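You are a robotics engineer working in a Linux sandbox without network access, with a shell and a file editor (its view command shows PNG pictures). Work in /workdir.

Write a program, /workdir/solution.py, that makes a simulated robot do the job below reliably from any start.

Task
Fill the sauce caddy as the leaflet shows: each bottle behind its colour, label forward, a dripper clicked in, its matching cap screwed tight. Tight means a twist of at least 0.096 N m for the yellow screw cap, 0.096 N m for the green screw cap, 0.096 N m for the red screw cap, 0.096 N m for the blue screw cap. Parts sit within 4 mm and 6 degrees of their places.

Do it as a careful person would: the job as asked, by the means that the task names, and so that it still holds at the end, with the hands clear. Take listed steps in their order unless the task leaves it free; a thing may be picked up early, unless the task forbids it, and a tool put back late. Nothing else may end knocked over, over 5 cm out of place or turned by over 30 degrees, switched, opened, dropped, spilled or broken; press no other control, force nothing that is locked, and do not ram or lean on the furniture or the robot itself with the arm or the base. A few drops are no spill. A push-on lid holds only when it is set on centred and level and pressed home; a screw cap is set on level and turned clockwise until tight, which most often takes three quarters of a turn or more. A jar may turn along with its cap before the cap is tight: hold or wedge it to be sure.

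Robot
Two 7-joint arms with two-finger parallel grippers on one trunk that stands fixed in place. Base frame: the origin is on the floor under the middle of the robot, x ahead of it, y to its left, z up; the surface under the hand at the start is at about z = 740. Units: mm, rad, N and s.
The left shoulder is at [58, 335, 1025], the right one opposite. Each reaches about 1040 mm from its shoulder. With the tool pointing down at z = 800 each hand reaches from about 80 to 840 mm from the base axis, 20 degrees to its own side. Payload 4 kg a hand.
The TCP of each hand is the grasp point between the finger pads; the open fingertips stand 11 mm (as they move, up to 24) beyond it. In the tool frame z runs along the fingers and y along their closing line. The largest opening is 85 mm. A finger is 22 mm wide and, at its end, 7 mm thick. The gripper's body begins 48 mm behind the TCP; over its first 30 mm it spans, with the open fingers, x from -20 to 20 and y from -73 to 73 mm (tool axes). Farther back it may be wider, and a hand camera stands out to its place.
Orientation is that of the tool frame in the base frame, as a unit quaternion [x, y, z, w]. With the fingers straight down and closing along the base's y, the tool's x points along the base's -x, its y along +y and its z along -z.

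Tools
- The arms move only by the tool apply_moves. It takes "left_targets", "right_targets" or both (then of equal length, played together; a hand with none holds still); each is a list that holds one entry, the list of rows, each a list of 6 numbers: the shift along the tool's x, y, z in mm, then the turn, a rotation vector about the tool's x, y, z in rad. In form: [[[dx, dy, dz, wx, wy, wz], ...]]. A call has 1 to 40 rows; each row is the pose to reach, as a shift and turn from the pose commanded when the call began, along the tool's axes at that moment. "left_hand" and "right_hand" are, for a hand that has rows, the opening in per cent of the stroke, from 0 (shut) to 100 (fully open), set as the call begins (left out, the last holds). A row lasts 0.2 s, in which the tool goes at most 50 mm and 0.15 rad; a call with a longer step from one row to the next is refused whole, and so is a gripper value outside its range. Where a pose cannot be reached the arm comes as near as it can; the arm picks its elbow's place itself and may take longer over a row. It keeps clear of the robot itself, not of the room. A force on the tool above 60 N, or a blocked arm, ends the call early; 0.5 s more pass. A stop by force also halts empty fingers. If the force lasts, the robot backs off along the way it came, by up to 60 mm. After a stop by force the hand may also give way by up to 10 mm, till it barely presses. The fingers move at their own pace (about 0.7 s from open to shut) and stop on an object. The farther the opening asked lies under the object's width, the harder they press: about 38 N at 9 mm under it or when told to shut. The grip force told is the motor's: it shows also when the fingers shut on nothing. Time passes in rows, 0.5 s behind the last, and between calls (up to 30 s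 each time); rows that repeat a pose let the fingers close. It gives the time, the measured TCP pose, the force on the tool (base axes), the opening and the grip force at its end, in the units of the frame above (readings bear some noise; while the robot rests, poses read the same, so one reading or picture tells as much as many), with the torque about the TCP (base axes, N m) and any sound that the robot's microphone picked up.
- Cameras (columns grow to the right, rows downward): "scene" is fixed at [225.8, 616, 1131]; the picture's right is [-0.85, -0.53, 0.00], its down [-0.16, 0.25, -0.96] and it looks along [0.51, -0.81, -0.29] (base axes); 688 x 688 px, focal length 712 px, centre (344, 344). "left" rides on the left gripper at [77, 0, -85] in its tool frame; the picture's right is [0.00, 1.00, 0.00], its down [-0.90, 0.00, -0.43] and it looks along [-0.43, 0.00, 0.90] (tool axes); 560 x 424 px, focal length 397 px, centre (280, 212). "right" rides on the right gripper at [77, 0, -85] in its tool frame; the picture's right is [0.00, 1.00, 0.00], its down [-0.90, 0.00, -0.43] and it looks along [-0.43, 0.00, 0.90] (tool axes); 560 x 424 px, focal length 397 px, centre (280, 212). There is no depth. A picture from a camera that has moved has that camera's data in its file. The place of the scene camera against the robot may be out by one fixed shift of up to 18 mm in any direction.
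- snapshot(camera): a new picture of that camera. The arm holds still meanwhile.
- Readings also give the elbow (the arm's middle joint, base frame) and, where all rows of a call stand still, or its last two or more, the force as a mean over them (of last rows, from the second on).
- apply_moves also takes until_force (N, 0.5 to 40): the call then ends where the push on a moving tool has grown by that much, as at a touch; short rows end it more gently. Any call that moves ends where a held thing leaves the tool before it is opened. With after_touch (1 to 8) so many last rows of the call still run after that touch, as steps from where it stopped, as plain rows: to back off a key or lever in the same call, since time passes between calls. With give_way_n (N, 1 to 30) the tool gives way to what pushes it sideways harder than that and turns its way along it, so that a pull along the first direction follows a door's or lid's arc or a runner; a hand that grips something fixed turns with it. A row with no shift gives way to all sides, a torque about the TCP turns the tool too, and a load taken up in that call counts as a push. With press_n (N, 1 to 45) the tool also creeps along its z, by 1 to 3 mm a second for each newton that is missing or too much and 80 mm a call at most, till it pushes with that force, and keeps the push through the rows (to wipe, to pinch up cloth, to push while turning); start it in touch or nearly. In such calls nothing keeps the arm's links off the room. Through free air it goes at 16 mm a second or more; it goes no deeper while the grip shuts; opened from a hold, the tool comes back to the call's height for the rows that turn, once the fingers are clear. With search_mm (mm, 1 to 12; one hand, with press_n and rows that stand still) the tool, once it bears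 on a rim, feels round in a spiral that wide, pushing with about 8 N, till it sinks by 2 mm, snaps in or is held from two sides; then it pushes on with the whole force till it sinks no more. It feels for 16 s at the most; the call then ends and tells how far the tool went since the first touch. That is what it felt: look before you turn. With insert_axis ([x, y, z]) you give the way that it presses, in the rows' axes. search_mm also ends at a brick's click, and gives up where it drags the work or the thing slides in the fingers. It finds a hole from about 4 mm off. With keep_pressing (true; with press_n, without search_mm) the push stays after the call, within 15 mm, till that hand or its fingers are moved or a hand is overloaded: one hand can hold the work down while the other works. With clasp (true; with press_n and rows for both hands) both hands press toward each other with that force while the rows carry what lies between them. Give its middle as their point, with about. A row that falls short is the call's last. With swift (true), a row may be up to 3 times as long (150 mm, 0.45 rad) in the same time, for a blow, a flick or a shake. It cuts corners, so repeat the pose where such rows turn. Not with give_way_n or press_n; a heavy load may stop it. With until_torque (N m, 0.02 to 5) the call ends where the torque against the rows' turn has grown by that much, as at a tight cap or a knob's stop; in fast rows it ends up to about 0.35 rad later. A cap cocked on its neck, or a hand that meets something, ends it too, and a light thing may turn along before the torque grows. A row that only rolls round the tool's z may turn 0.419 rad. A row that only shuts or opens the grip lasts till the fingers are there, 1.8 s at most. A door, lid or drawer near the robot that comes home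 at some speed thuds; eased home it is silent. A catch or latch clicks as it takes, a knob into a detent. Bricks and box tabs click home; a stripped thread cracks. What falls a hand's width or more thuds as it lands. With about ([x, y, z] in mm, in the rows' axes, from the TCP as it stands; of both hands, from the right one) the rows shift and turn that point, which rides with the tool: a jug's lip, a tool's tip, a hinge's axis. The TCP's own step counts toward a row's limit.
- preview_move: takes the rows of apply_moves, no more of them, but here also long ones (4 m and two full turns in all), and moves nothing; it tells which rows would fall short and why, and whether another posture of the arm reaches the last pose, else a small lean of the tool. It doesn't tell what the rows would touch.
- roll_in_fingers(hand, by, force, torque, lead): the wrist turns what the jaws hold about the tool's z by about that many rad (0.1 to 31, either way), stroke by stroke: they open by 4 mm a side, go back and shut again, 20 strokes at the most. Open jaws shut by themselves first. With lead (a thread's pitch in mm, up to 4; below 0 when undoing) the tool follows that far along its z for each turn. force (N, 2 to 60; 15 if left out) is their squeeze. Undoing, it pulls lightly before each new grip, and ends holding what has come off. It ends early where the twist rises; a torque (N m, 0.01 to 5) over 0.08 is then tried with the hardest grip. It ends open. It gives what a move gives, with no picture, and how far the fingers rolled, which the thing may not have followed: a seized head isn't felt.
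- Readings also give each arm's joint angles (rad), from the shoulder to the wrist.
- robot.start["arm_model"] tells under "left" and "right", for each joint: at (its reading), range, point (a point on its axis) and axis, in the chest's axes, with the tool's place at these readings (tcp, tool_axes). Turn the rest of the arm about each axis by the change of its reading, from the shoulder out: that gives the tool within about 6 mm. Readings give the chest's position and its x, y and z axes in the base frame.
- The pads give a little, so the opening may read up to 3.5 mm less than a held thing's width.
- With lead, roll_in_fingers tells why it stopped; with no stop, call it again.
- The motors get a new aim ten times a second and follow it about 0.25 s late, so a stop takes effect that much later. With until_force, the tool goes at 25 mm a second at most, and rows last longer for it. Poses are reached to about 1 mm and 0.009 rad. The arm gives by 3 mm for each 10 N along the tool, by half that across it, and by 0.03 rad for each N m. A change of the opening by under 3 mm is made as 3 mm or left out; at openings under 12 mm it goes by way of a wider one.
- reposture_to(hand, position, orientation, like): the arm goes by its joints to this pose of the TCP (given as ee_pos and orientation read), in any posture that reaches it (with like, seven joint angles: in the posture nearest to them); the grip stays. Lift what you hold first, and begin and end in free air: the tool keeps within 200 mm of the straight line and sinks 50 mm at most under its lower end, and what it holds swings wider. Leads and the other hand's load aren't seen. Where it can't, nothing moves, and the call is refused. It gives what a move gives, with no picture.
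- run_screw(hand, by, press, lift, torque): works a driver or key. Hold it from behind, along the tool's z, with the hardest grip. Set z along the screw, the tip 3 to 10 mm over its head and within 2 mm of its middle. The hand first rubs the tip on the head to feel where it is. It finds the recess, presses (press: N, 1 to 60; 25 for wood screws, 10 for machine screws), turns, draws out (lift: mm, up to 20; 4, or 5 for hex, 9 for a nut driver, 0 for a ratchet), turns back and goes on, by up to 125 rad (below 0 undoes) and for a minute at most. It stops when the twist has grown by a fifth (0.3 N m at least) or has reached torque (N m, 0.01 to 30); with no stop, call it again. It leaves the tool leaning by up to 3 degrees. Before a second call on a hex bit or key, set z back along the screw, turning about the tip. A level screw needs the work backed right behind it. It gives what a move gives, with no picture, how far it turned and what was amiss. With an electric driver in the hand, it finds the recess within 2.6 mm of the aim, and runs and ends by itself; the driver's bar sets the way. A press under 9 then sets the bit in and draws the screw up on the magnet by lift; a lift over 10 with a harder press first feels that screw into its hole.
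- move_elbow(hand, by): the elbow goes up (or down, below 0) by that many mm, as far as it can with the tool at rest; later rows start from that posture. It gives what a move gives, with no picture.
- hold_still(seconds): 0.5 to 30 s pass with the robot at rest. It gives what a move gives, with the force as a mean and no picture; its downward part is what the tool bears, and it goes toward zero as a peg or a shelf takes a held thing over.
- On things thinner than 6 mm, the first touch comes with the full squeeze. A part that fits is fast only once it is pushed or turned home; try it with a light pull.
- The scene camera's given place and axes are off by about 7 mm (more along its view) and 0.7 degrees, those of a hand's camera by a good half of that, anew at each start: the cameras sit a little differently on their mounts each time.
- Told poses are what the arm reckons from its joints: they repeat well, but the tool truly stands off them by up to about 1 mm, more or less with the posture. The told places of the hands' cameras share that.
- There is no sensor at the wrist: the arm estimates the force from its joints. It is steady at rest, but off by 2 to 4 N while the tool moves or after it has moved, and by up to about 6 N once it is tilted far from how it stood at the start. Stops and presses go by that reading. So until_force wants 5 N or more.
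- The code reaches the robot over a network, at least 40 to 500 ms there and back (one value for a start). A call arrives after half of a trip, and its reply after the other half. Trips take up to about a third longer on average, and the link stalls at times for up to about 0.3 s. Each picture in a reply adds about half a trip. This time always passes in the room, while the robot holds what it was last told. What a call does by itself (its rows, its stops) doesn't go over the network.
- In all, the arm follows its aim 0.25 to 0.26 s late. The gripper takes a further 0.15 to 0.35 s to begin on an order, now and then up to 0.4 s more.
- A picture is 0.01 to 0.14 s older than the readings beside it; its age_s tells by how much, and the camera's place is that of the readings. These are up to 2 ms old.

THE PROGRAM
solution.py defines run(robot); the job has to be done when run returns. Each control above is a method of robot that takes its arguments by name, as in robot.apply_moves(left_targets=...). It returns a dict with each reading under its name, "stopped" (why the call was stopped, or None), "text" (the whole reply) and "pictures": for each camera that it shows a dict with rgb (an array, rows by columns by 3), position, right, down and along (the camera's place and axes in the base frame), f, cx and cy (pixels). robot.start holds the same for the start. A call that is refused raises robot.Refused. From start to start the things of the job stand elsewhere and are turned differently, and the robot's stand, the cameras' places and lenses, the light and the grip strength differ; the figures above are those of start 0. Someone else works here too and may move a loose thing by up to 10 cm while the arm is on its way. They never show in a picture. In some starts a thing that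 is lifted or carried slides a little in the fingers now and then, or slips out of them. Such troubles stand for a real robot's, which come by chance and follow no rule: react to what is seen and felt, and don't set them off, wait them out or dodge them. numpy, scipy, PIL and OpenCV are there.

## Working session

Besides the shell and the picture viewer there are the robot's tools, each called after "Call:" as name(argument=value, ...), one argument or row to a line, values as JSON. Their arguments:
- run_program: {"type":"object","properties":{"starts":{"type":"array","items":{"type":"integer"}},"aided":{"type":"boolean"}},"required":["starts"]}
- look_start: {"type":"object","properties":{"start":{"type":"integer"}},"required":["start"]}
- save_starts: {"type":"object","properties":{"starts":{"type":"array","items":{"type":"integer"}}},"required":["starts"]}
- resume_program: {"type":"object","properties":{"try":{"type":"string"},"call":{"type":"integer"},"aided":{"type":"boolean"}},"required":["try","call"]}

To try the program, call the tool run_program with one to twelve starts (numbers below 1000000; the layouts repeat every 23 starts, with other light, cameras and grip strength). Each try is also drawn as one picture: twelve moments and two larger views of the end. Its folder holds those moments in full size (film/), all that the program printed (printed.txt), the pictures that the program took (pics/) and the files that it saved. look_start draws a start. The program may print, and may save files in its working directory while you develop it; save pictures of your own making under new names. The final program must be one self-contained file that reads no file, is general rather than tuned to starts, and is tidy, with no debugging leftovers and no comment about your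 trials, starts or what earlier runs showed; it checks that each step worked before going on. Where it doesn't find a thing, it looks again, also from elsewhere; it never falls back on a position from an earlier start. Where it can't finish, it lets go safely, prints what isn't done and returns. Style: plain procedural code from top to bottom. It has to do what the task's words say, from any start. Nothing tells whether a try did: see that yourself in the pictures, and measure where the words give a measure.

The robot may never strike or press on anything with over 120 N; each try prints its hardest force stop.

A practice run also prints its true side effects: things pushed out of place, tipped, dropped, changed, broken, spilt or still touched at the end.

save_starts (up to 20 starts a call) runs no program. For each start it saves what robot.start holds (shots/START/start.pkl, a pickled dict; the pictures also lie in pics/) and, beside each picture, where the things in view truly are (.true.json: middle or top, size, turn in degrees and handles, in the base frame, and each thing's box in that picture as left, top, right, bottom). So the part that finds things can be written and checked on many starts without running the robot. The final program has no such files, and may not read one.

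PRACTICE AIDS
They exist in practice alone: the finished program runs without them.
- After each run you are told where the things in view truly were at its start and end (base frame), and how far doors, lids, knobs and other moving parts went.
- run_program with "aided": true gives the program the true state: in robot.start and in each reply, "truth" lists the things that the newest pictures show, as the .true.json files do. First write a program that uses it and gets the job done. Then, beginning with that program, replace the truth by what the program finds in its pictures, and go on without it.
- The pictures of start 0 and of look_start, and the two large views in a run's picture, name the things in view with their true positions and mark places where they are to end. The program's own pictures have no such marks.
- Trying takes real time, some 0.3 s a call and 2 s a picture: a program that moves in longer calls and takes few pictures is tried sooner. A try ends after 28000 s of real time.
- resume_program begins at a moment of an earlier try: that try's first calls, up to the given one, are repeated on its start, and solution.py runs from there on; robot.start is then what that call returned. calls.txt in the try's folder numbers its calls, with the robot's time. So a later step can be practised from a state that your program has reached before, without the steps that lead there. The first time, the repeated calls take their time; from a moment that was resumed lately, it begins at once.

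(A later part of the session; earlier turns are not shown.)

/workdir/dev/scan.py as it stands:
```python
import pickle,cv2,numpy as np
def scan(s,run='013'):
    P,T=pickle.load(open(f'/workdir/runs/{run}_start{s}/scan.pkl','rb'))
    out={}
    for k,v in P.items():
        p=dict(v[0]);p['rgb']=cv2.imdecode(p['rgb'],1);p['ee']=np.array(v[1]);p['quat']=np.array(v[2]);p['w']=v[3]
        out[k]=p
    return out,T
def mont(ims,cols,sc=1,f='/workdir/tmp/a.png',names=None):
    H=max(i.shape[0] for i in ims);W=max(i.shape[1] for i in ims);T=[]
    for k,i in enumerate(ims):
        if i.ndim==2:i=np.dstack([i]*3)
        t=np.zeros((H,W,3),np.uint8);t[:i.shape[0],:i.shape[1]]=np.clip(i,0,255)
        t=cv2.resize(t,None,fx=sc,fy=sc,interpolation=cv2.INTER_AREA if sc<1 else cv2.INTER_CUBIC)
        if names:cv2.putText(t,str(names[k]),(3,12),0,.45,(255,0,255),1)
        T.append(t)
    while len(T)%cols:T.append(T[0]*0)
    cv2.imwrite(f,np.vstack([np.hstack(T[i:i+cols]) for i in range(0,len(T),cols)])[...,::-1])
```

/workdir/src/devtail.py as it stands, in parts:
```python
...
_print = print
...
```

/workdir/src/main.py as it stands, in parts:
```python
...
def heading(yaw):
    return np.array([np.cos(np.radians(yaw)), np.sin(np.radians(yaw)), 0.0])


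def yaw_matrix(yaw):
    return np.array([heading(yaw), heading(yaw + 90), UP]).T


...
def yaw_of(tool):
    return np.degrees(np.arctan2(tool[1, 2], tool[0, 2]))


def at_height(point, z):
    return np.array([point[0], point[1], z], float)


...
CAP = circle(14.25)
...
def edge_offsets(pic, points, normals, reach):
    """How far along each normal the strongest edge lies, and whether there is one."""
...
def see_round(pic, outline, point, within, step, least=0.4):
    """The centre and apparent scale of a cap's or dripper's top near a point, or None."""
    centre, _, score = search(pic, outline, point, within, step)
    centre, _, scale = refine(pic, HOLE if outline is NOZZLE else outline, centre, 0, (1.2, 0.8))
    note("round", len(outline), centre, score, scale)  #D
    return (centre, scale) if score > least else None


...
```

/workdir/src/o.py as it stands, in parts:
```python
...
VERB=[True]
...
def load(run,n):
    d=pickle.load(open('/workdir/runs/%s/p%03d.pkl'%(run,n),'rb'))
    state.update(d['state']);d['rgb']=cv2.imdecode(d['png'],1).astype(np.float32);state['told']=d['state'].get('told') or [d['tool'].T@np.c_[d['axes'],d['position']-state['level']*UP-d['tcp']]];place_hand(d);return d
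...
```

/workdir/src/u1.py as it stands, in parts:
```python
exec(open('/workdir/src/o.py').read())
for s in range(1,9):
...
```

View /workdir/tmp/a.png

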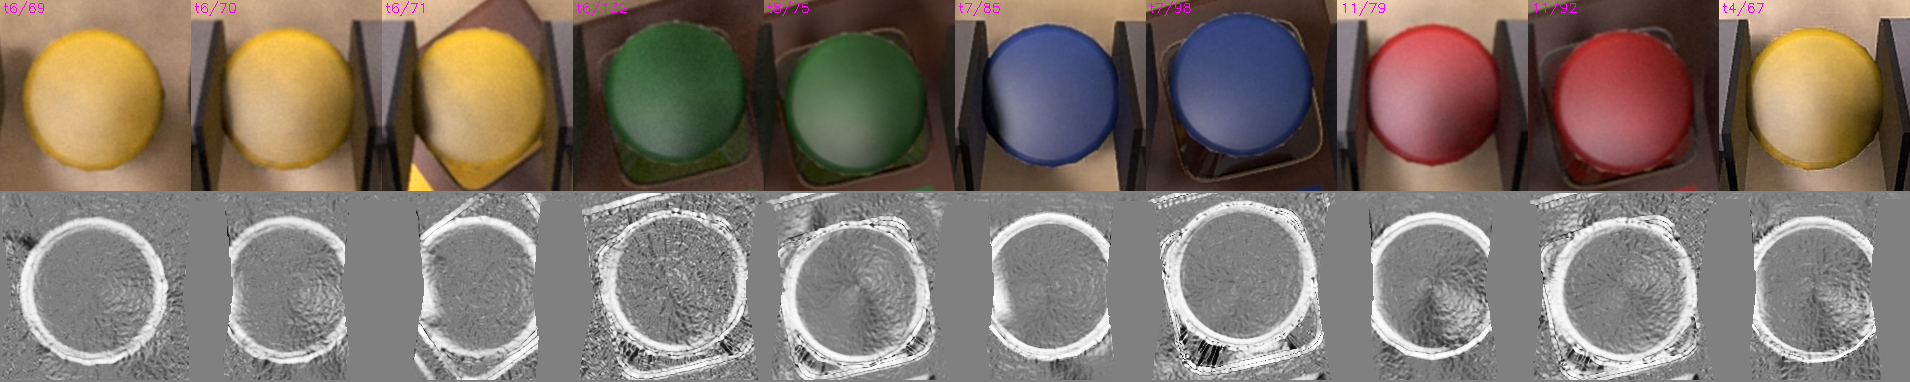

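```bash
cd /workdir; cat > tmp/q.py <<'E'
exec(open('/workdir/src/o.py').read())
import re
VERB[0]=False
def far(p,c):
    yaw=yaw_of(p['tool']);nr=np.array([heading(yaw+a) for a in np.linspace(-40,40,21)])
    off,good=edge_offsets(p,c+14.25*nr,nr,3)
    return np.median((off/(nr@heading(yaw)))[good]) if good.any() else 9
for s in (4,5,6,7,8,9,10,11):
  R='016_start%d'%s
  T=open('/workdir/runs/%s/notes.txt'%R).read()
  for m in list(re.finditer(r'\d+/(\d+) carried 48.*?\(\((\w+) screw cap \(.*?\) (\d+)',T))[:7]:
    n=int(m[1]);a,b,c=[load(R,k) for k in (n-2,n-1,n)]
    out=[]
    yaw=yaw_of(a['tool']);F=yaw_matrix(yaw)
    c0,s0=see_round(a,CAP,at_height(a['tcp']+6*heading(yaw),34),3,.3,0)
    c1,s1=see_round(b,CAP,c0,6,.3,0)
    t0=(c0-a['tcp'])@a['tool'];t1=(c1-b['tcp'])@b['tool']
    c2,s2=see_round(c,CAP,c['tcp']+c['tool']@t1,6,.3,0)
    t2=(c2-c['tcp'])@c['tool']
    G=F.T@a['tool'];tt=t0*[1,0,1]
    _print(s,m[2][:3],'tilt',m[3],'pre %.2f s%.3f | grip d%5.2f y%5.2f s%.3f | car d%5.2f y%5.2f s%.3f | far %5.2f %5.2f %5.2f'%((G@t0)[0],s0,(G@(t1-t0))[0],-t1[1],s1,(G@(t2-t0))[0],-t2[1],s2,far(a,c0),far(b,b['tcp']+b['tool']@tt),far(c,c['tcp']+c['tool']@tt)))
E
python tmp/q.py
```

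```text
4 yel tilt 0 pre 5.34 s0.995 | grip d-0.01 y-0.04 s0.997 | car d-0.04 y-0.01 s1.000 | far -0.14 -0.11 -0.13
4 yel tilt 1 pre 5.37 s0.996 | grip d 0.32 y-0.02 s0.997 | car d-0.16 y 0.01 s0.999 | far -0.12  0.27 -0.24
4 gre tilt 0 pre 5.70 s0.994 | grip d-0.46 y-0.10 s0.995 | car d-0.53 y-0.04 s0.993 | far -0.06 -0.57 -0.67
4 red tilt 1 pre 6.33 s0.993 | grip d-0.04 y-0.11 s0.993 | car d-0.09 y 0.02 s0.990 | far -0.12 -0.26 -0.32
4 blu tilt 0 pre 5.42 s0.992 | grip d 0.06 y-0.04 s0.993 | car d 0.09 y 0.01 s0.991 | far -0.11 -0.06 -0.09
5 yel tilt 0 pre 5.65 s0.995 | grip d 0.18 y-0.04 s0.996 | car d 0.06 y 0.02 s1.004 | far -0.07  0.04  0.02
5 gre tilt 1 pre 5.20 s0.996 | grip d-0.04 y-0.13 s0.996 | car d-0.11 y-0.10 s0.988 | far -0.03 -0.20 -0.29
5 red tilt 0 pre 5.76 s0.995 | grip d 0.14 y-0.15 s0.994 | car d 0.02 y-0.10 s0.998 | far -0.07  0.02 -0.03
5 blu tilt 0 pre 5.11 s0.993 | grip d 0.18 y-0.10 s0.995 | car d-0.03 y-0.21 s1.003 | far -0.08  0.04 -0.01
6 yel tilt 0 pre 4.92 s0.992 | grip d 0.23 y-0.17 s0.989 | car d 1.21 y 0.91 s0.975 | far -0.13  0.02  0.24
6 yel tilt 0 pre 5.06 s0.991 | grip d 0.02 y-0.19 s0.991 | car d-0.27 y-0.21 s1.024 | far -0.22 -0.21  0.12
6 yel tilt 0 pre 5.27 s0.991 | grip d 0.37 y-0.29 s0.988 | car d 1.35 y 0.95 s0.979 | far -0.20  0.18  0.48
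6 yel tilt 1 pre 4.57 s0.990 | grip d 0.83 y-0.20 s0.986 | car d 2.11 y 0.91 s0.987 | far -0.19  0.67  0.96
6 yel tilt 0 pre 5.42 s0.993 | grip d 0.06 y-0.32 s0.993 | car d 0.90 y 1.38 s0.984 | far -0.18 -0.14  0.20
6 yel tilt 0 pre 5.45 s0.991 | grip d 0.13 y-0.22 s0.987 | car d 0.91 y 1.04 s0.998 | far -0.17 -0.05  0.25
6 gre tilt 0 pre 5.48 s0.992 | grip d 0.14 y-0.31 s0.992 | car d 0.17 y-0.02 s0.993 | far -0.13  0.06  0.03
7 yel tilt 0 pre 5.70 s1.000 | grip d 0.11 y 0.01 s0.999 | car d 0.11 y 0.04 s1.006 | far -0.04  0.04  0.16
7 gre tilt 1 pre 5.98 s1.000 | grip d-0.36 y 0.09 s1.000 | car d-0.50 y 0.30 s1.003 | far -0.01 -0.50 -0.61
7 red tilt 1 pre 6.20 s0.999 | grip d 0.06 y 0.10 s0.998 | car d 0.01 y 0.32 s1.005 | far -0.01  0.04  0.12
7 blu tilt 4 pre 5.50 s0.999 | grip d 0.50 y 0.13 s0.996 | car d-2.12 y 0.15 s1.001 | far -0.04  0.44 -2.19
7 blu tilt 0 pre 6.26 s1.000 | grip d-0.08 y 0.07 s1.000 | car d-0.03 y 0.24 s1.002 | far -0.03 -0.14  0.08
8 yel tilt 0 pre 6.10 s0.993 | grip d 0.18 y-0.17 s0.994 | car d 0.09 y 0.15 s1.003 | far -0.09  0.13  0.13
8 gre tilt 0 pre 5.42 s0.994 | grip d-0.57 y-0.12 s0.992 | car d-0.65 y-0.02 s0.994 | far -0.08 -0.67 -0.75
8 red tilt 0 pre 6.56 s0.988 | grip d 0.12 y-0.22 s0.992 | car d 0.10 y-0.18 s0.990 | far -0.17 -0.02 -0.04
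8 blu tilt 0 pre 5.32 s0.988 | grip d 0.13 y-0.21 s0.989 | car d-0.03 y-0.06 s0.994 | far -0.16  0.01 -0.06
9 gre tilt 0 pre 5.78 s0.988 | grip d 0.09 y-0.07 s0.988 | car d 0.09 y-0.09 s0.983 | far -0.16 -0.07 -0.16
9 red tilt 1 pre 6.23 s0.987 | grip d-0.04 y 0.02 s0.983 | car d-0.06 y-0.04 s0.982 | far -0.20 -0.29 -0.29
9 blu tilt 0 pre 5.41 s0.986 | grip d 0.05 y-0.01 s0.986 | car d-0.02 y 0.22 s0.993 | far -0.21 -0.16 -0.18
10 yel tilt 0 pre 4.95 s0.992 | grip d 0.07 y-0.21 s0.994 | car d 0.11 y-0.06 s1.000 | far -0.16 -0.16 -0.05
10 gre tilt 0 pre 6.16 s0.995 | grip d-0.17 y-0.07 s0.995 | car d-0.22 y 0.01 s0.991 | far -0.08 -0.33 -0.42
10 red tilt 1 pre 5.49 s0.995 | grip d 0.08 y-0.05 s0.996 | car d 0.14 y-0.08 s0.998 | far -0.10 -0.12 -0.13
10 blu tilt 0 pre 5.81 s0.993 | grip d 0.17 y-0.16 s0.993 | car d 0.28 y-0.08 s0.996 | far -0.12  0.07  0.06
11 yel tilt 0 pre 5.74 s0.994 | grip d 0.03 y-0.01 s0.993 | car d 0.17 y-0.02 s1.000 | far -0.13 -0.10  0.03
11 gre tilt 0 pre 5.63 s0.993 | grip d 0.09 y-0.04 s0.994 | car d 0.08 y-0.06 s0.989 | far -0.11 -0.00 -0.07
11 red tilt 0 pre 6.20 s0.988 | grip d-0.06 y-0.05 s0.989 | car d-1.18 y-0.02 s0.989 | far -0.19 -0.24 -1.31
11 red tilt 0 pre 5.19 s0.989 | grip d 0.01 y-0.02 s0.989 | car d 0.01 y-0.05 s0.987 | far -0.19 -0.16 -0.14
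11 blu tilt 0 pre 6.43 s0.991 | grip d-0.78 y-0.07 s0.989 | car d-0.87 y 0.00 s0.990 | far -0.13 -0.89 -0.91
```

```bash
cd /workdir; wc -l src/main.py; cat src/main.py | sed -n 1,420p
```

```text
1107 src/main.py
"""Fill the sauce caddy: bottles into their pockets, drippers clicked in, caps screwed tight.

The right hand does the work. It leans forward to reach the caddy, with its camera on top and
looking down at what it grips. Positions are in mm along the base axes, with z counted from the
table top. Angles are in degrees. A check that fails raises RuntimeError, and the step is tried again.
"""
import cv2
import numpy as np
from scipy import ndimage
from scipy.optimize import least_squares, linear_sum_assignment
from scipy.spatial.transform import Rotation

UP = np.array([0.0, 0.0, 1.0])
COLOURS = ("yellow", "green", "red", "blue")

# The arm and the room.
SHOULDER = np.array([58.0, -335.0, 1025.0])
WRIST_LENGTH = 309.5
WRIST_SPAN = (270, 722)
WRIST_LIMIT_Y = -365
PITCHES = (42, 45, 48, 51, 54, 57)
TRANSIT = 215
HOVER = 170

# The parts.
CADDY_TOP = 36
POCKET_FLOOR = 10
POCKET_SIDES = (102, 34, -34, -102)
BOTTLE_SHOULDER = 80
BOTTLE_RING = 109
BOTTLE_TOP = 116
NECK_TOP = POCKET_FLOOR + BOTTLE_TOP
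DRIPPER_IN_STAND = 32
DRIPPER_LENGTH = 24
DRIPPER_TOP = NECK_TOP + 16
CAP_HEIGHT = 34
THREAD_START = NECK_TOP + 26
THREAD_PITCH = 3
CAP_TOP = NECK_TOP + 20.5
THREAD_TURN = 730
TIGHT = 0.096

# Grips: the TCP's height, how far it stays behind the part's axis, the opening and the part's width.
GRIPS = {"bottle": (77, 7, 56, 42), "neck": (124, 6, 34, 20.5), "dripper": (44.5, 8, 24, 13.5),
         "cap": (38, 6, 42, 28.5)}
SCREW_GRIP = 22.5

# Where to try, ahead and to the left of the aim, while a part bears on the rim of its seat.
NUDGES = ((0, 0), (-1, 0), (1, 0), (0, 1), (0, -1), (-2, 0), (2, 0), (-3, 0), (3, 0))

# Colours as (red against green, blue against both, lightness), relative to the table's wood.
TAG_TINTS = np.array([[0.02, -0.85, 0.05], [-0.7, 0.07, -0.08], [0.85, -0.22, -0.1], [-0.42, 0.97, -0.1]])
CAP_TINTS = np.array([[0.02, -0.42, 0.09], [-0.5, 0.16, -0.03], [0.47, 0.0, 0.03], [-0.26, 0.68, -0.02]])
SAUCE_TINTS = np.array([[0.1, -0.58, -0.12], [-0.28, -0.04, -0.11], [0.52, -0.16, -0.16], [0.03, 0.1, -0.24]])
WHITE_TINT = np.array([-0.13, 0.26, 0.16])

state = {}


# ---------------------------------------------------------------- geometry

def heading(yaw):
    return np.array([np.cos(np.radians(yaw)), np.sin(np.radians(yaw)), 0.0])


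def yaw_matrix(yaw):
    return np.array([heading(yaw), heading(yaw + 90), UP]).T


def attitude(yaw, pitch):
    """The tool's axes with the fingers leaning by pitch from straight down toward yaw."""
    return yaw_matrix(yaw) @ Rotation.from_euler("y", -pitch, degrees=True).as_matrix() @ np.diag([1.0, -1, -1])


def yaw_of(tool):
    return np.degrees(np.arctan2(tool[1, 2], tool[0, 2]))


def at_height(point, z):
    return np.array([point[0], point[1], z], float)


def apart(a, b):
    return np.hypot(a[0] - b[0], a[1] - b[1])


def wrapped(angle, period=360):
    return (angle + period / 2) % period - period / 2


def circle(radius, n=48):
    """An outline: rows of (point, outward normal)."""
    normals = np.array([heading(360 * i / n) for i in range(n)])
    return np.stack([radius * normals, normals], 1)


def rectangle(x, y, deep, wide, corner, spacing=2.0):
    rows = []
    for side in range(4):
        out, along = heading(90 * side), heading(90 * side + 90)
        reach, length = (deep, wide) if side % 2 == 0 else (wide, deep)
        for t in np.linspace(-1, 1, max(3, int((length - 2 * corner) / spacing))):
            rows.append([[x, y, 0] + out * reach / 2 + along * t * (length / 2 - corner), out])
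    return np.array(rows)


def turned(outline, yaw):
    return (outline @ yaw_matrix(yaw).T).transpose(1, 0, 2)


def level_grid(centre, half, step):
    n = np.round(np.broadcast_to(half, 2) / step).astype(int)
    x, y = np.meshgrid(np.arange(-n[0], n[0] + 1) * step, np.arange(-n[1], n[1] + 1) * step, indexing="ij")
    return np.stack([x, y, 0 * x], -1) + centre


TAGS = np.concatenate([rectangle(-34, y, 14, 44, 2) for y in POCKET_SIDES])
POCKETS = np.concatenate([rectangle(8, y, 43, 43, 7) for y in POCKET_SIDES])
CADDY = np.concatenate([TAGS, POCKETS, rectangle(0, 0, 110, 290, 6, 3)])
SQUARE = rectangle(0, 0, 40.5, 40.5, 7, 1.5)
RING = circle(10.8)
NECK = np.concatenate([circle(6.1), RING])
CAP = circle(14.25)
HOLE = circle(1.7, 24)
NOZZLE = np.concatenate([HOLE, circle(6.5)])


def hand_boxes(opening):
    """The hand as boxes in the tool frame: rows of (one corner, the opposite corner), fingers first."""
    h = opening / 2
    tip = np.interp(h, [0, 12, 21, 26, 42.5], [24, 23.2, 21, 19.3, 11])
    half = np.array([[[-11, h, tip - 8], [11, h + 8, tip]],
                     [[-11, h, tip - 42], [11, h + 14, tip - 7]],
                     [[-14, h - 3, tip - 60], [14, h + 32, tip - 41]],
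                     [[-20, 0, -60], [20, h + 38, -48]],
                     [[-20, 0, -95], [20, 73, -60]],
                     [[-55, 0, -160], [0, 30, -95]]])
    return np.stack([half, half * [1, -1, 1]], 1).reshape(-1, 2, 3)


def clearance(tcp, tool, opening, posts):
    """The gap between the hand and upright posts, given as rows of (x, y, radius, top)."""
    if not len(posts):
        return np.inf
    steps = np.stack(np.meshgrid(*[np.linspace(0, 1, n) for n in (5, 5, 7)]), -1).reshape(-1, 3)
    points = np.concatenate([a + steps * (b - a) for a, b in hand_boxes(opening)]) @ tool.T + tcp
    posts = np.array(posts)
    beside = np.linalg.norm(points[:, None, :2] - posts[:, :2], axis=2) - posts[:, 2]
    return np.maximum(beside, points[:, 2:] - posts[:, 3]).min()


def reachable(tcp, tool):
    wrist = tcp - WRIST_LENGTH * tool[:, 2]
    span = np.linalg.norm(wrist + state["level"] * UP - SHOULDER)
    return WRIST_SPAN[0] < span < WRIST_SPAN[1] and wrist[1] > WRIST_LIMIT_Y


def natural_yaw(point):
    return 0.7 * np.degrees(np.arctan2(point[1] - SHOULDER[1], point[0] - SHOULDER[0]))


def grip_point(kind, point, yaw):
    return at_height(point, GRIPS[kind][0]) - GRIPS[kind][1] * heading(yaw)


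def in_caddy(ahead, side, z):
    centre, yaw = state["caddy"]
    return at_height(centre + yaw_matrix(yaw) @ [ahead, side, 0], z)


def pocket(colour, z):
    return in_caddy(8, state["sides"][colour], z)


def bottle_posts(point, foot=0):
    return [[point[0], point[1], radius, foot + top] for radius, top in ((27, 83), (20, 93), (11.5, BOTTLE_TOP))]


def table_posts(skip=None):
    """All that is known to stand on the table, but for what stands at skip."""
    posts = [[*in_caddy(x, y, 0)[:2], 20, CADDY_TOP] for x in (-39, 0, 39) for y in np.linspace(-129, 129, 12)]
    posts += [[*point[:2], 14.5, CAP_HEIGHT] for point in state["caps"].values()]
    for point in state["drippers"]:
        posts += [[*point[:2], 7, DRIPPER_IN_STAND], [*point[:2], 32, 16]]
    for point, _ in state["bottles"].values():
        posts += bottle_posts(point)
    return [post for post in posts if skip is None or apart(post, skip) > 8]


# ---------------------------------------------------------------- moving

def tool_pose():
    reply = state["reply"]
    return reply["right_ee_pos"] - state["level"] * UP, Rotation.from_quat(reply["right_orientation"]).as_matrix()


def opening():
    return state["reply"]["right_gripper_width"]


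def rows_from(tcp, tool, poses):
    return [[np.r_[(p - tcp) @ tool, Rotation.from_matrix(tool.T @ r).as_rotvec()].tolist() for p, r in poses]]


def line(start, end, step, ease=False):
    """Poses from start to end, at most step mm and 0.13 rad apart."""
    twist = Rotation.from_matrix(start[1].T @ end[1]).as_rotvec()
    n = max(np.linalg.norm(end[0] - start[0]) / step, np.linalg.norm(twist) / 0.13, 1) * (1.5 if ease else 1)
    t = np.linspace(0, 1, int(np.ceil(n)) + 1)[1:]
    return [(start[0] + s * (end[0] - start[0]), start[1] @ Rotation.from_rotvec(s * twist).as_matrix())
            for s in (t * t * (3 - 2 * t) if ease else t)]


def play(robot, origin, poses, width=None, **options):
    """Run through poses. The origin is the measured pose in free air and the last aim in contact."""
    if width is not None:
        options["right_hand"] = float(np.clip(width / 0.85, 0, 100))
    reply = robot.apply_moves(right_targets=rows_from(*origin, poses), **options)
    state["reply"] = reply
    state["aim"] = tool_pose() if reply["stopped"] else poses[-1]
    if state["held"] and opening() < GRIPS[state["held"]["kind"]][3] - 4.5:
        kind, state["held"] = state["held"]["kind"], None
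        raise RuntimeError(f"the {kind} slipped out of the fingers")
    if reply["stopped"] and "until_force" not in options:
        raise RuntimeError(f"the arm was stopped: {reply['stopped']}")
    return reply


def move(robot, tcp, tool=None, step=40, width=None):
    start = tool_pose()
    play(robot, start, line(start, (tcp, start[1] if tool is None else tool), step, ease=True), width)
    if np.linalg.norm(tool_pose()[0] - tcp) > 6:
        raise RuntimeError("the arm fell short of its aim")


def set_fingers(robot, width):
    play(robot, state["aim"], [state["aim"]], width)


def tuck_elbow(robot, goal=55):
    """Keep the elbow swung inward, away from the wall on the right; if it is outward, keep it high."""
    tcp, tool = tool_pose()
    axis = tcp + state["level"] * UP - WRIST_LENGTH * tool[:, 2] - SHOULDER
    axis /= np.linalg.norm(axis)
    elbow = state["reply"]["right_elbow"] - SHOULDER
    elbow -= axis * (elbow @ axis)
    inward = np.cross(UP, axis) / np.linalg.norm(np.cross(UP, axis))
    swivel = np.degrees(np.arctan2(elbow @ inward, elbow @ np.cross(axis, inward)))
    if swivel < 15: note("ELBOW OUT", swivel)  #D
    if 3 < swivel < goal - 15 or swivel < -15:
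        by = np.linalg.norm(elbow) * (heading(goal if swivel > 0 else 0)[0] - heading(swivel)[0])
        state["reply"] = robot.move_elbow(hand="right", by=float(by))


def rise(robot, height=TRANSIT):
    tcp, _ = tool_pose()
    if tcp[2] < height - 3:
        move(robot, at_height(tcp, height), step=20 if state["held"] else 40)


def travel(robot, tcp, tool, width=None):
    """Go to a pose from above, crossing the table over everything that stands on it."""
    height = TRANSIT if state["held"] or state["topped"] else HOVER
    rise(robot, height)
    start, end = tool_pose(), (at_height(tcp, max(tcp[2], height)), tool)
    twist = Rotation.from_matrix(start[1].T @ tool).as_rotvec()
    legs = int(np.ceil(max(np.linalg.norm(end[0] - start[0]) / 170, np.linalg.norm(twist) / 0.55, 0.1)))
    for s in np.arange(1, legs + 1) / legs:
        move(robot, start[0] + s * (end[0] - start[0]), start[1] @ Rotation.from_rotvec(s * twist).as_matrix(),
             width=width)
        tuck_elbow(robot)
    if tcp[2] < height:
        move(robot, tcp, tool)


def lower_to_touch(robot, depth, force=7, step=2.5):
    """Go straight down until the hand or its load bears on something; tell whether it did."""
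    start = tool_pose()
    poses = line(start, (start[0] - depth * UP, start[1]), max(step, depth / 38))
    return bool(play(robot, start, poses, until_force=force)["stopped"])


def settle(robot, tcp, tool):
    """Come down to a pose from above in shrinking steps, each of which takes out the error of the one before."""
    drop = tool_pose()[0][2] - tcp[2] - 12
    if drop > 5 and lower_to_touch(robot, drop, 10, 5):
        raise RuntimeError("something was in the hand's way")
    for above, step in ((5, 6), (0, 4)):
        move(robot, tcp + above * UP, tool, step)
    note("settle", tool_pose()[0] - tcp, np.degrees(Rotation.from_matrix(tool_pose()[1] @ tool.T).as_rotvec()))  #D


def feel_seat(robot, tcp, tool, above, nudge):
    """Lower the held part until it bears; gives how far the TCP then stands over the height of its aim."""
    settle(robot, tcp + yaw_matrix(yaw_of(tool)) @ [*nudge, above], tool)
    touched = lower_to_touch(robot, above + 16)
    note("into", state["held"]["kind"], nudge, touched, tool_pose()[0] - tcp, state["reply"]["right_ft_force"])  #D
    if not touched or tool_pose()[0][2] < tcp[2] - 5:
        raise RuntimeError(f"the {state['held']['kind']} met nothing where its seat should be")
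    return tool_pose()[0][2] - tcp[2]


def lower_into(robot, tcp, tool, above, slack, nudges=NUDGES):
    """Tell whether the held part went into its seat: to within slack of the aim, or well below the seat's rim."""
    heights = {}
    for nudge in nudges:
        heights[nudge] = feel_seat(robot, tcp, tool, above, nudge)
        if heights[nudge] < max(slack, max(heights.values()) - slack - 1):
            return True
    return feel_seat(robot, tcp, tool, above, min(heights, key=heights.get)) < max(heights.values()) - slack - 1


def take(robot, kind):
    set_fingers(robot, 0)
    width = opening()
    if abs(width - GRIPS[kind][3]) > 3.5:
        set_fingers(robot, GRIPS[kind][2])
        raise RuntimeError(f"the fingers closed to {width} mm instead of on the {kind}")
    state["held"] = {"kind": kind, "from": tool_pose()}


def release(robot, width):
    state["held"] = None
    set_fingers(robot, width)
    move(robot, tool_pose()[0] + 25 * UP, step=15)


def set_down(robot, tcp, tool):
    kind = state["held"]["kind"]
    travel(robot, at_height(tcp, TRANSIT), tool)
    lower_into(robot, tcp, tool, 16, 3.5 if kind == "dripper" else 20)
    release(robot, GRIPS[kind][2])


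def let_go(robot):
    """Put what the hand holds back where it came from, open the fingers and lift the hand clear."""
    try:
        if state["held"]:
            set_down(robot, *state["held"]["from"])
    except (RuntimeError, robot.Refused) as reason:
        print("While putting the part back:", reason)
    try:
        if state["reply"]["right_finger_force"] > 5:
            release(robot, opening() + 9)
        rise(robot)
    except (RuntimeError, robot.Refused) as reason:
        print("While lifting the hand clear:", reason)


def get_ready(robot):
    """Park the left hand and roll the right one so that its camera comes out on top."""
    start = (robot.start["left_ee_pos"] * np.ones(3), Rotation.from_quat(robot.start["left_orientation"]).as_matrix())
    robot.apply_moves(left_targets=rows_from(*start, line(start, (np.array([300, 330, 1200]), start[1]), 40)))
    for _ in range(2):
        rows = [[0, 0, 0, 0, 0, np.pi / 8 * i] for i in range(1, 5)]
        state["reply"] = robot.apply_moves(right_targets=[rows], right_hand=100)
    note(list(state["reply"]))  #D


# ---------------------------------------------------------------- pictures

def camera(pic, mount=None):
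    mount = state["mount"] if mount is None else mount
    position = pic["position"] + pic["axes"] @ mount[:3] - state["level"] * UP
    return position, pic["axes"] @ Rotation.from_rotvec(mount[3:]).as_matrix()


def project(pic, points, mount=None):
    position, axes = camera(pic, mount)
    q = (points - position) @ axes
    return q[..., :2] / np.maximum(q[..., 2:], 1.0) * pic["f"] + pic["centre"]


def place_hand(pic):
    """Work out the hand's pose from the camera's, and which pixels the fingers leave clear."""
    told = np.mean(state["told"], 0)
    pic["tool"] = pic["axes"] @ told[:, :3].T
    pic["tcp"] = pic["position"] - state["level"] * UP - pic["tool"] @ told[:, 3]
    state["eye"] = (camera(pic)[0] - pic["tcp"]) @ pic["tool"]
    hidden = np.zeros(pic["rgb"].shape[:2], np.uint8)
    for box in hand_boxes(pic["opening"])[:8]:
        corners = np.stack(np.meshgrid(*box.T), -1).reshape(-1, 3) @ pic["tool"].T + pic["tcp"]
        cv2.fillConvexPoly(hidden, cv2.convexHull(np.round(project(pic, corners)).astype(np.int32)), 1)
    pic["clear"] = 1 - cv2.dilate(hidden, np.ones((3, 3), np.uint8)).astype(np.float32)


def look(robot):
    raw = robot.snapshot(camera="right")["pictures"]["right"]
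    left, _, right = np.linalg.svd(np.array([raw["right"], raw["down"], raw["along"]], float).T)
    pic = {"rgb": np.asarray(raw["rgb"], np.float32), "position": np.array(raw["position"], float),
           "axes": left @ right, "f": raw["f"], "centre": np.array([raw["cx"], raw["cy"]]) - 0.5, "opening": opening()}
    tcp, tool = tool_pose()
    state["told"].append(tool.T @ np.c_[pic["axes"], pic["position"] - state["level"] * UP - tcp])
    place_hand(pic)
    keep(pic)  #D
    return pic


def look_from(robot, point, height, yaw, pitch, width=85):
    """Take a picture with the camera straight over a point and the TCP at a height."""
    for turn in sorted(range(-60, 61, 5), key=abs):
        tool = attitude(yaw + turn, pitch)
        tcp = at_height(point - tool @ state["eye"], height)
        if reachable(tcp, tool):
            travel(robot, tcp, tool, None if state["held"] else width)
            return look(robot)
    raise RuntimeError("the camera cannot get there")


def sample(pic, points):
    """The colours at a grid of points in space, and which of them the picture shows."""
    pixels = project(pic, points).astype(np.float32)
    colours = cv2.remap(pic["rgb"], pixels, None, cv2.INTER_CUBIC, borderMode=cv2.BORDER_REPLICATE)
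    return np.maximum(colours, 0), cv2.remap(pic["clear"], pixels, None, cv2.INTER_LINEAR) > 0.99


def tint(pics, points):
    """The usual colour at some points, whatever the light; infinite where no picture shows them."""
    shown = [colours[seen] for colours, seen in (sample(pic, points.reshape(1, -1, 3)) for pic in pics)]
    red, green, blue = np.log(np.concatenate(shown) + 12).T
```

```bash
cd /workdir; sed -n 420,780p src/main.py
```

```text
    red, green, blue = np.log(np.concatenate(shown) + 12).T
    if not len(red):
        return np.full(3, np.inf)
    return np.median([red - green, blue - (red + green) / 2, (red + green + blue) / 10], axis=1) - state["wood"]


def nearest_colour(value, tints):
    misses = np.linalg.norm(tints - value, axis=1)
    return COLOURS[misses.argmin()] if misses.min() < min(0.35, np.linalg.norm(value)) else None


def edge_field(colours, seen):
    """The direction of the edge at each point, as a doubled angle, fading out where edges are faint."""
    gx = ndimage.gaussian_filter(colours, (1, 1, 0), order=(1, 0, 0))
    gy = ndimage.gaussian_filter(colours, (1, 1, 0), order=(0, 1, 0))
    faint = 0.04 * (ndimage.gaussian_filter(colours.mean(2), 2) + 25)
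    scale = ndimage.binary_erosion(seen, iterations=2) / ((gx ** 2 + gy ** 2).sum(2) + faint ** 2)
    return np.float32([(gx ** 2 - gy ** 2).sum(2) * scale, (2 * gx * gy).sum(2) * scale])


def outline_score(field, outline, yaw, step):
    """For each place, how well the edges around it follow an outline: 1 at best."""
    points, normals = turned(outline, yaw)
    cells = np.round(points[:, :2] / step).astype(int)
    reach = np.abs(cells).max(0)
    score = 0
    for part, weight in zip(field, (normals[:, 0] ** 2 - normals[:, 1] ** 2, 2 * normals[:, 0] * normals[:, 1])):
        kernel = np.zeros(2 * reach + 1, np.float32)
        np.add.at(kernel, tuple((cells + reach).T), weight / len(cells))
        score = score + cv2.filter2D(part, -1, kernel, borderType=cv2.BORDER_CONSTANT)
    return score


def search(pic, outline, centre, within, step, yaws=(0,)):
    """The best place and yaw for a level outline near a centre, and its score."""
    grid = level_grid(centre, within + np.linalg.norm(outline[:, 0], axis=1).max() + 4 * step, step)
    field = edge_field(*sample(pic, grid))
    near = np.linalg.norm(grid - centre, axis=2) <= within
    scores = np.array([outline_score(field, outline, yaw, step) * near for yaw in yaws])
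    k, i, j = np.unravel_index(scores.argmax(), scores.shape)
    return grid[i, j], yaws[k], scores[k, i, j]


def edge_offsets(pic, points, normals, reach):
    """How far along each normal the strongest edge lies, and whether there is one."""
    t = np.linspace(-reach, reach, 25)
    colours, seen = sample(pic, points[:, None] + t[:, None] * normals[:, None])
    slope = np.linalg.norm(ndimage.gaussian_filter1d(colours, 1.5, axis=1, order=1, mode="nearest"), axis=2)
    best = slope.argmax(1)
    k = np.clip(best, 2, len(t) - 3)
    a, b, c = (slope[np.arange(len(k)), k + d] for d in (-1, 0, 1))
    offsets = t[k] + (t[1] - t[0]) * np.clip(0.5 * (c - a) / np.maximum(2 * b - a - c, 1e-6), -1, 1)
    return offsets, seen.all(1) & (k == best)


def refine(pic, outline, centre, yaw, reaches):
    """Fit a level outline to the edges near it; gives its centre, yaw and scale."""
    centre, scale = np.array(centre, float), 1.0
    for reach in reaches:
        arms, normals = turned(outline, yaw)
        offsets, good = edge_offsets(pic, centre + scale * arms, normals, reach)
        rows = np.c_[normals[:, :2], np.cross(arms, normals)[:, 2], (arms * normals).sum(1)]
        weight = good * 1.0
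        for _ in range(6):
            change = np.linalg.solve(rows.T * weight @ rows + 0.01 * np.eye(4), rows.T * weight @ offsets)
            weight = good / (1 + ((offsets - rows @ change) / (0.15 * reach)) ** 2)
        centre[:2] += change[:2]
        yaw += np.degrees(change[2])
        scale += change[3]
    return centre, yaw, scale


def true_place(pic, centre, scale):
    """Where an outline stands that looked larger by scale than it is."""
    eye = camera(pic)[0]
    return eye + (centre - eye) / scale


# ---------------------------------------------------------------- finding the parts

SURVEY = ((600, -280, 0, 36), (720, -290, 0, 25), (720, -110, 5, 25), (700, 70, 20, 28), (580, 110, 20, 28),
          (580, -90, 10, 28))


def survey(robot, attempt):
    shift = 15 * (attempt % 3)
    return [look_from(robot, np.array([x + shift, y + shift, 0]), 290 - shift, yaw, pitch)
            for x, y, yaw, pitch in SURVEY]


def spot(pics, outline, z, least):
    """The places on the table, best first, where the pictures agree on a round outline at a height."""
    grid = level_grid(np.array([690, -80, z]), (190, 380), 1)
    total, count = 0, 0
    for pic in pics:
        colours, seen = sample(pic, grid)
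        weight = ndimage.minimum_filter(seen, 15)
        total = total + weight * outline_score(edge_field(colours, seen), outline, 0, 1)
        count = count + weight
    score = total / (count + 0.4)
    peaks = (score == ndimage.maximum_filter(score, 31)) & (score > least)
    note("spot", z, [(int(p[0]), int(p[1]), round(float(s), 2)) for s, p in sorted(zip(score[peaks], grid[peaks].tolist()), reverse=True)[:8]])  #D
    return list(grid[peaks][np.argsort(-score[peaks])])


def spot_small_parts(pics):
    state["caps"] = {}
    for point in spot(pics, CAP, CAP_HEIGHT, 0.33):
        colour = nearest_colour(tint(pics, point + circle(9)[:, 0]), CAP_TINTS)
        if colour:
            state["caps"].setdefault(colour, point)
    state["drippers"] = [point for point in spot(pics, NOZZLE, DRIPPER_IN_STAND, 0.33)
                         if np.linalg.norm(tint(pics, point + circle(4.2)[:, 0]) - WHITE_TINT) < 0.18][:4]
    note("small", state["caps"], state["drippers"])  #D


def see_caddy(pic, centre, within, yaws):
    """The caddy's centre, yaw and apparent scale in a picture, or None."""
    centre, yaw, score = search(pic, CADDY, at_height(centre, CADDY_TOP), within, 2, yaws)
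    note("caddy score", score)  #D
    return refine(pic, TAGS, centre, yaw, (4, 2.5, 2)) if score > 0.25 else None


def tag_misses(pics):
    """For each pocket's tag, how far its colour lies from each of the four."""
    tints = [tint(pics, in_caddy(-34, side, CADDY_TOP) + circle(4)[:, 0]) for side in POCKET_SIDES]
    return np.linalg.norm(np.array(tints)[:, None] - TAG_TINTS, axis=2)


def find_caddy(pics):
    """Find the caddy in the picture that shows it best, and read the order of its colours."""
    yaws = np.arange(-44, 45, 2)
    found = [search(pic, CADDY, np.array([750, 0, CADDY_TOP]), 190, 2, yaws) for pic in pics]
    best = np.argmax([score for _, _, score in found])
    state["caddy"] = refine(pics[best], TAGS, *found[best][:2], (4, 2.5, 2))[:2]
    misses = np.minimum(tag_misses(pics), 9)
    pockets, colours = linear_sum_assignment(misses)
    note("find caddy", state["caddy"], found[best][2], misses[pockets, colours])  #D
    if found[best][2] < 0.35 or misses[pockets, colours].max() > 0.5:
        raise RuntimeError("the caddy was not found")
    state["sides"] = {COLOURS[c]: POCKET_SIDES[p] for p, c in zip(pockets, colours)}


def edge_misses(pic, points, tangents, pixels, mount):
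    at = project(pic, points, mount)
    along, off = project(pic, points + tangents, mount) - at, pixels - at
    return (along[:, 0] * off[:, 1] - along[:, 1] * off[:, 0]) / np.linalg.norm(along, axis=1)


def see_fingers(pics):
    """The straight edges of the open finger pads: a blend of the pictures, points, tangents and pixels."""
    pic = dict(pics[0], rgb=np.mean([p["rgb"] for p in pics], 0), clear=np.ones_like(pics[0]["clear"]))
    half = pic["opening"] / 2
    rows = [[[-11, half, z], [0, -1, 0], [0, 0, 1]] for z in np.linspace(-6, 4, 12)]
    rows += [[[x, half, 11], [0, -1, 0], [1, 0, 0]] for x in np.linspace(-5, 5, 12)]
    points, normals, tangents = (np.concatenate([rows, np.array(rows) * [1, -1, 1]]) @ pic["tool"].T).transpose(1, 0, 2)
    shifts = np.stack(np.meshgrid(*[np.arange(-13, 14)] * 3), -1).reshape(-1, 1, 3) + pic["tcp"]
    outside, inside = (np.log(sample(pic, points + shifts + d * normals)[0].mean(2) + 12) for d in (0.6, -0.6))
    points = points + pic["tcp"]
    near = points - pic["tcp"] + shifts[(outside - inside).sum(1).argmax()]
    offsets, good = edge_offsets(pic, near, normals, 2)
    return pic, points[good], tangents[good], project(pic, near + offsets[:, None] * normals)[good]


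def calibrate(pics):
    """Work out how the camera sits on its mount, and the table's height, from the fingers and the tags."""
    centre, yaw = state["caddy"]
    views = []
    for pic in pics:
        place_hand(pic)
        seen = see_caddy(pic, centre, 14, yaw + np.arange(-1, 2))
        if seen:
            arms, normals = turned(TAGS, seen[1])
            offsets, good = edge_offsets(pic, seen[0] + seen[2] * arms, normals, 2)
            views.append((pic, TAGS[good], project(pic, seen[0] + seen[2] * arms + offsets[:, None] * normals)[good]))
    fingers = see_fingers(pics)

    def misses(x):
        parts = [4 * edge_misses(*fingers, x[:6])]
        for pic, outline, pixels in views:
            arms, normals = turned(outline, x[9])
            parts.append(edge_misses(pic, x[6:9] + arms + 0.1 * normals, np.cross(UP, normals), pixels, x[:6]))
        return np.concatenate(parts)

    fit = least_squares(misses, np.r_[state["mount"], centre, yaw], loss="soft_l1", f_scale=0.4,
                        x_scale=[1, 1, 1, 0.003, 0.003, 0.003, 1, 1, 1, 0.3])
    note("calibrate", len(views), fit.x[:3], np.degrees(fit.x[3:6]), fit.x[6:], np.median(np.abs(fit.fun)), np.abs(fit.fun[:len(fingers[1])]).mean() / 4)  #D
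    if len(views) < 3 or len(fingers[1]) < 36 or np.percentile(np.abs(fit.fun), 75) > 1.2:
        raise RuntimeError("the camera's views did not agree")
    state["mount"], state["caddy"] = fit.x[:6], (at_height(fit.x[6:9], CADDY_TOP), fit.x[9])
    state["level"] += fit.x[8] - CADDY_TOP
    for pic in pics:
        place_hand(pic)


def explore(robot, attempt):
    """Look over the whole table, find the caddy and set up the camera."""
    pics = survey(robot, attempt)
    state["wood"] = np.zeros(3)
    state["wood"] = tint(pics, level_grid(np.array([680, -150, 0]), (150, 270), 10))
    find_caddy(pics)
    yaw = state["caddy"][1]
    close = [look_from(robot, in_caddy(ahead, side, 0), HOVER, yaw + turn, 45)
             for ahead, side, turn in ((-110, 0, 0), (-70, 50, 20), (-70, -40, -10))]
    calibrate(pics + close)
    spot_small_parts(pics)
    state["survey"] = pics


def look_again(robot, attempt):
    """Look over the whole table once more, each time from a little elsewhere."""
    pics = survey(robot, attempt)
    find_caddy(pics)
    spot_small_parts(pics)
    return pics


def measure_pocket(robot, colour, pitch):
    """Measure the caddy from where the hand will stand when it fills this pocket."""
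    centre, yaw = state["caddy"]
    pic = look_from(robot, pocket(colour, 0) - 60 * heading(yaw), HOVER, yaw, pitch)
    seen = see_caddy(pic, centre, 20, yaw + np.arange(-6, 7, 2))
    if not seen:
        raise RuntimeError("the caddy is not where it was")
    arm = yaw_matrix(seen[1]) @ [8, state["sides"][colour], 0]
    state["caddy"] = (seen[0] + (seen[2] - 1) * arm, seen[1])
    note("pocket", colour, pocket(colour, 0), seen[1], seen[2])  #D


def follow_caddy(robot, colour, pic):
    """Take up the caddy's new place if a picture from afar shows that it has been moved."""
    centre, yaw = state["caddy"]
    before = pocket(colour, 0)
    seen = see_caddy(pic, centre, 20, yaw + np.arange(-6, 7, 2))
    if not seen:
        raise RuntimeError("the caddy is not where it was")
    state["caddy"] = (at_height(true_place(pic, seen[0], seen[2]), CADDY_TOP), seen[1])
    note("follow", pocket(colour, 0) - before, seen[1] - yaw, seen[2])  #D
    if apart(pocket(colour, 0), before) < 2.5:
        state["caddy"] = (centre, yaw)


def see_neck(pic, point, foot, within):
    """The axis of the open bottle that stands near a point, or None."""
    centre, _, score = search(pic, NECK, at_height(point, foot + BOTTLE_RING + 3), within, 0.6)
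    note("neck score", score)  #D
    if score < 0.5:
        return None
    return refine(pic, RING, at_height(true_place(pic, centre, 1), foot + BOTTLE_RING), 0, (1.6, 1, 0.8))[0]


def see_square(pic, point, foot):
    centre, yaw, _ = search(pic, SQUARE, at_height(point, foot + BOTTLE_SHOULDER), 2, 0.6, np.arange(-45, 45, 3))
    return refine(pic, SQUARE, centre, yaw, (2.5, 2))[1]


def see_round(pic, outline, point, within, step, least=0.4):
    """The centre and apparent scale of a cap's or dripper's top near a point, or None."""
    centre, _, score = search(pic, outline, point, within, step)
    centre, _, scale = refine(pic, HOLE if outline is NOZZLE else outline, centre, 0, (1.2, 0.8))
    note("round", len(outline), centre, score, scale)  #D
    return (centre, scale) if score > least else None


def label_contrast(pic, point, foot, yaw):
    """How much the place of a label's title stands out from its margin, on the side facing against yaw."""
    bands = []
    for heights in ((62, 69), (73, 76)):
        side, z = np.meshgrid(np.linspace(-8, 8, 17), np.linspace(*heights, 8))
        face = at_height(point, foot) - 21 * heading(yaw) + side[..., None] * heading(yaw + 90) + z[..., None] * UP
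        colours, seen = sample(pic, face)
        if not seen.all():
            return 0
        bands.append(np.log(colours + 12).mean((0, 1)))
    note("label", yaw, np.abs(bands[0] - bands[1]).max(), bands[0] - bands[1])  #D
    return np.abs(bands[0] - bands[1]).max()


def find_label(robot, point, yaw):
    """Of a bottle's four sides, the yaw that looks squarely at the label."""
    contrasts = {}
    for side in sorted((wrapped(yaw + 90 * k) for k in range(4)), key=abs):
        eye = point - 100 * heading(side)
        eye[1] = max(eye[1], WRIST_LIMIT_Y + 10)
        contrasts[side] = label_contrast(look_from(robot, eye, HOVER, natural_yaw(eye), 28), point, 0, side)
        if contrasts[side] > 0.2:
            break
    return max(contrasts, key=contrasts.get)


def sauce_colour(pics, point):
    return nearest_colour(tint(pics, at_height(point, 88) + circle(15.5)[:, 0]), SAUCE_TINTS)


def find_bottles(robot, colours, attempt):
    """Find these bottles on the table, each with its axis and the yaw of its label."""
    pics = state.pop("survey", None) or look_again(robot, attempt)
    state["bottles"] = {}
    seated = [pocket(colour, 0) for colour in COLOURS]
    points = [p for p in spot(pics, NECK, BOTTLE_TOP - 3, 0.25) if min(apart(p, q) for q in seated) > 60]
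    points.sort(key=lambda p: sauce_colour(pics, p) is None)
    for point in points[:len(colours) + 4]:
        if len(state["bottles"]) == len(colours):
            return
        pic = look_from(robot, point, HOVER, natural_yaw(point), 42)
        point = see_neck(pic, point, 0, 25)
        if point is not None:
            colour = sauce_colour([pic], point)
            if colour in colours and colour not in state["bottles"]:
                state["bottles"][colour] = (point, find_label(robot, point, see_square(pic, point, 0)))
                note("bottle", colour, state["bottles"][colour])  #D
    if not state["bottles"]:
        raise RuntimeError("no bottle was found")


# ---------------------------------------------------------------- bottles

def pocket_pitch(colour):
    """The steepest lean with which the hand can set a bottle into its pocket."""
    yaw = state["caddy"][1]
    for pitch in PITCHES:
        if all(reachable(pocket(colour, z) - 7 * heading(yaw), attitude(yaw, pitch)) for z in (85, TRANSIT)):
            return pitch
    raise RuntimeError(f"the {colour} pocket is out of reach")


def body_room(colour, point, yaw, posts):
    """The hand's room to grip a bottle by its sides, label toward the wrist; negative if there is none."""
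    tcp, tool = grip_point("bottle", point, yaw), attitude(yaw, pocket_pitch(colour))
    if not (-50 < yaw < 60 and reachable(tcp, tool) and reachable(at_height(tcp, TRANSIT), tool)):
        return -99
    return clearance(tcp, tool, GRIPS["bottle"][2], posts) - 4


def placing_room(colour):
    """The hand's room to take a bottle as it stands and set it into its pocket."""
    point, yaw = state["bottles"][colour]
    others = [post for c, (p, _) in state["bottles"].items() if c != colour for post in bottle_posts(p)]
    caddy_yaw = state["caddy"][1]
    tcp = grip_point("bottle", pocket(colour, 0), caddy_yaw) + POCKET_FLOOR * UP
    return min(body_room(colour, point, yaw, table_posts(point)),
               clearance(tcp, attitude(caddy_yaw, pocket_pitch(colour)), 50, others) - 4)


def reach_for_bottle(robot, colour, kind, hand_yaw, pitch):
    """Check a bottle's place from above and from between the fingers, then grip it."""
    known, yaw = state["bottles"][colour]
    pic = look_from(robot, known, HOVER, hand_yaw, pitch, GRIPS["bottle"][2])
    point = see_neck(pic, known, 0, 10)
    if point is None or apart(point, known) > 4 or abs(wrapped(see_square(pic, point, 0) - yaw, 90)) > 5:
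        raise RuntimeError(f"the {colour} bottle is not where it was")
    tool = attitude(hand_yaw, pitch)
    travel(robot, at_height(grip_point(kind, point, hand_yaw), HOVER), tool, GRIPS[kind][2])
    settle(robot, grip_point(kind, point, hand_yaw), tool)
    if see_neck(look(robot), point, 0, 2.5) is None:
        raise RuntimeError(f"the {colour} bottle is not between the fingers")
    take(robot, kind)
    del state["bottles"][colour]
    return point
```

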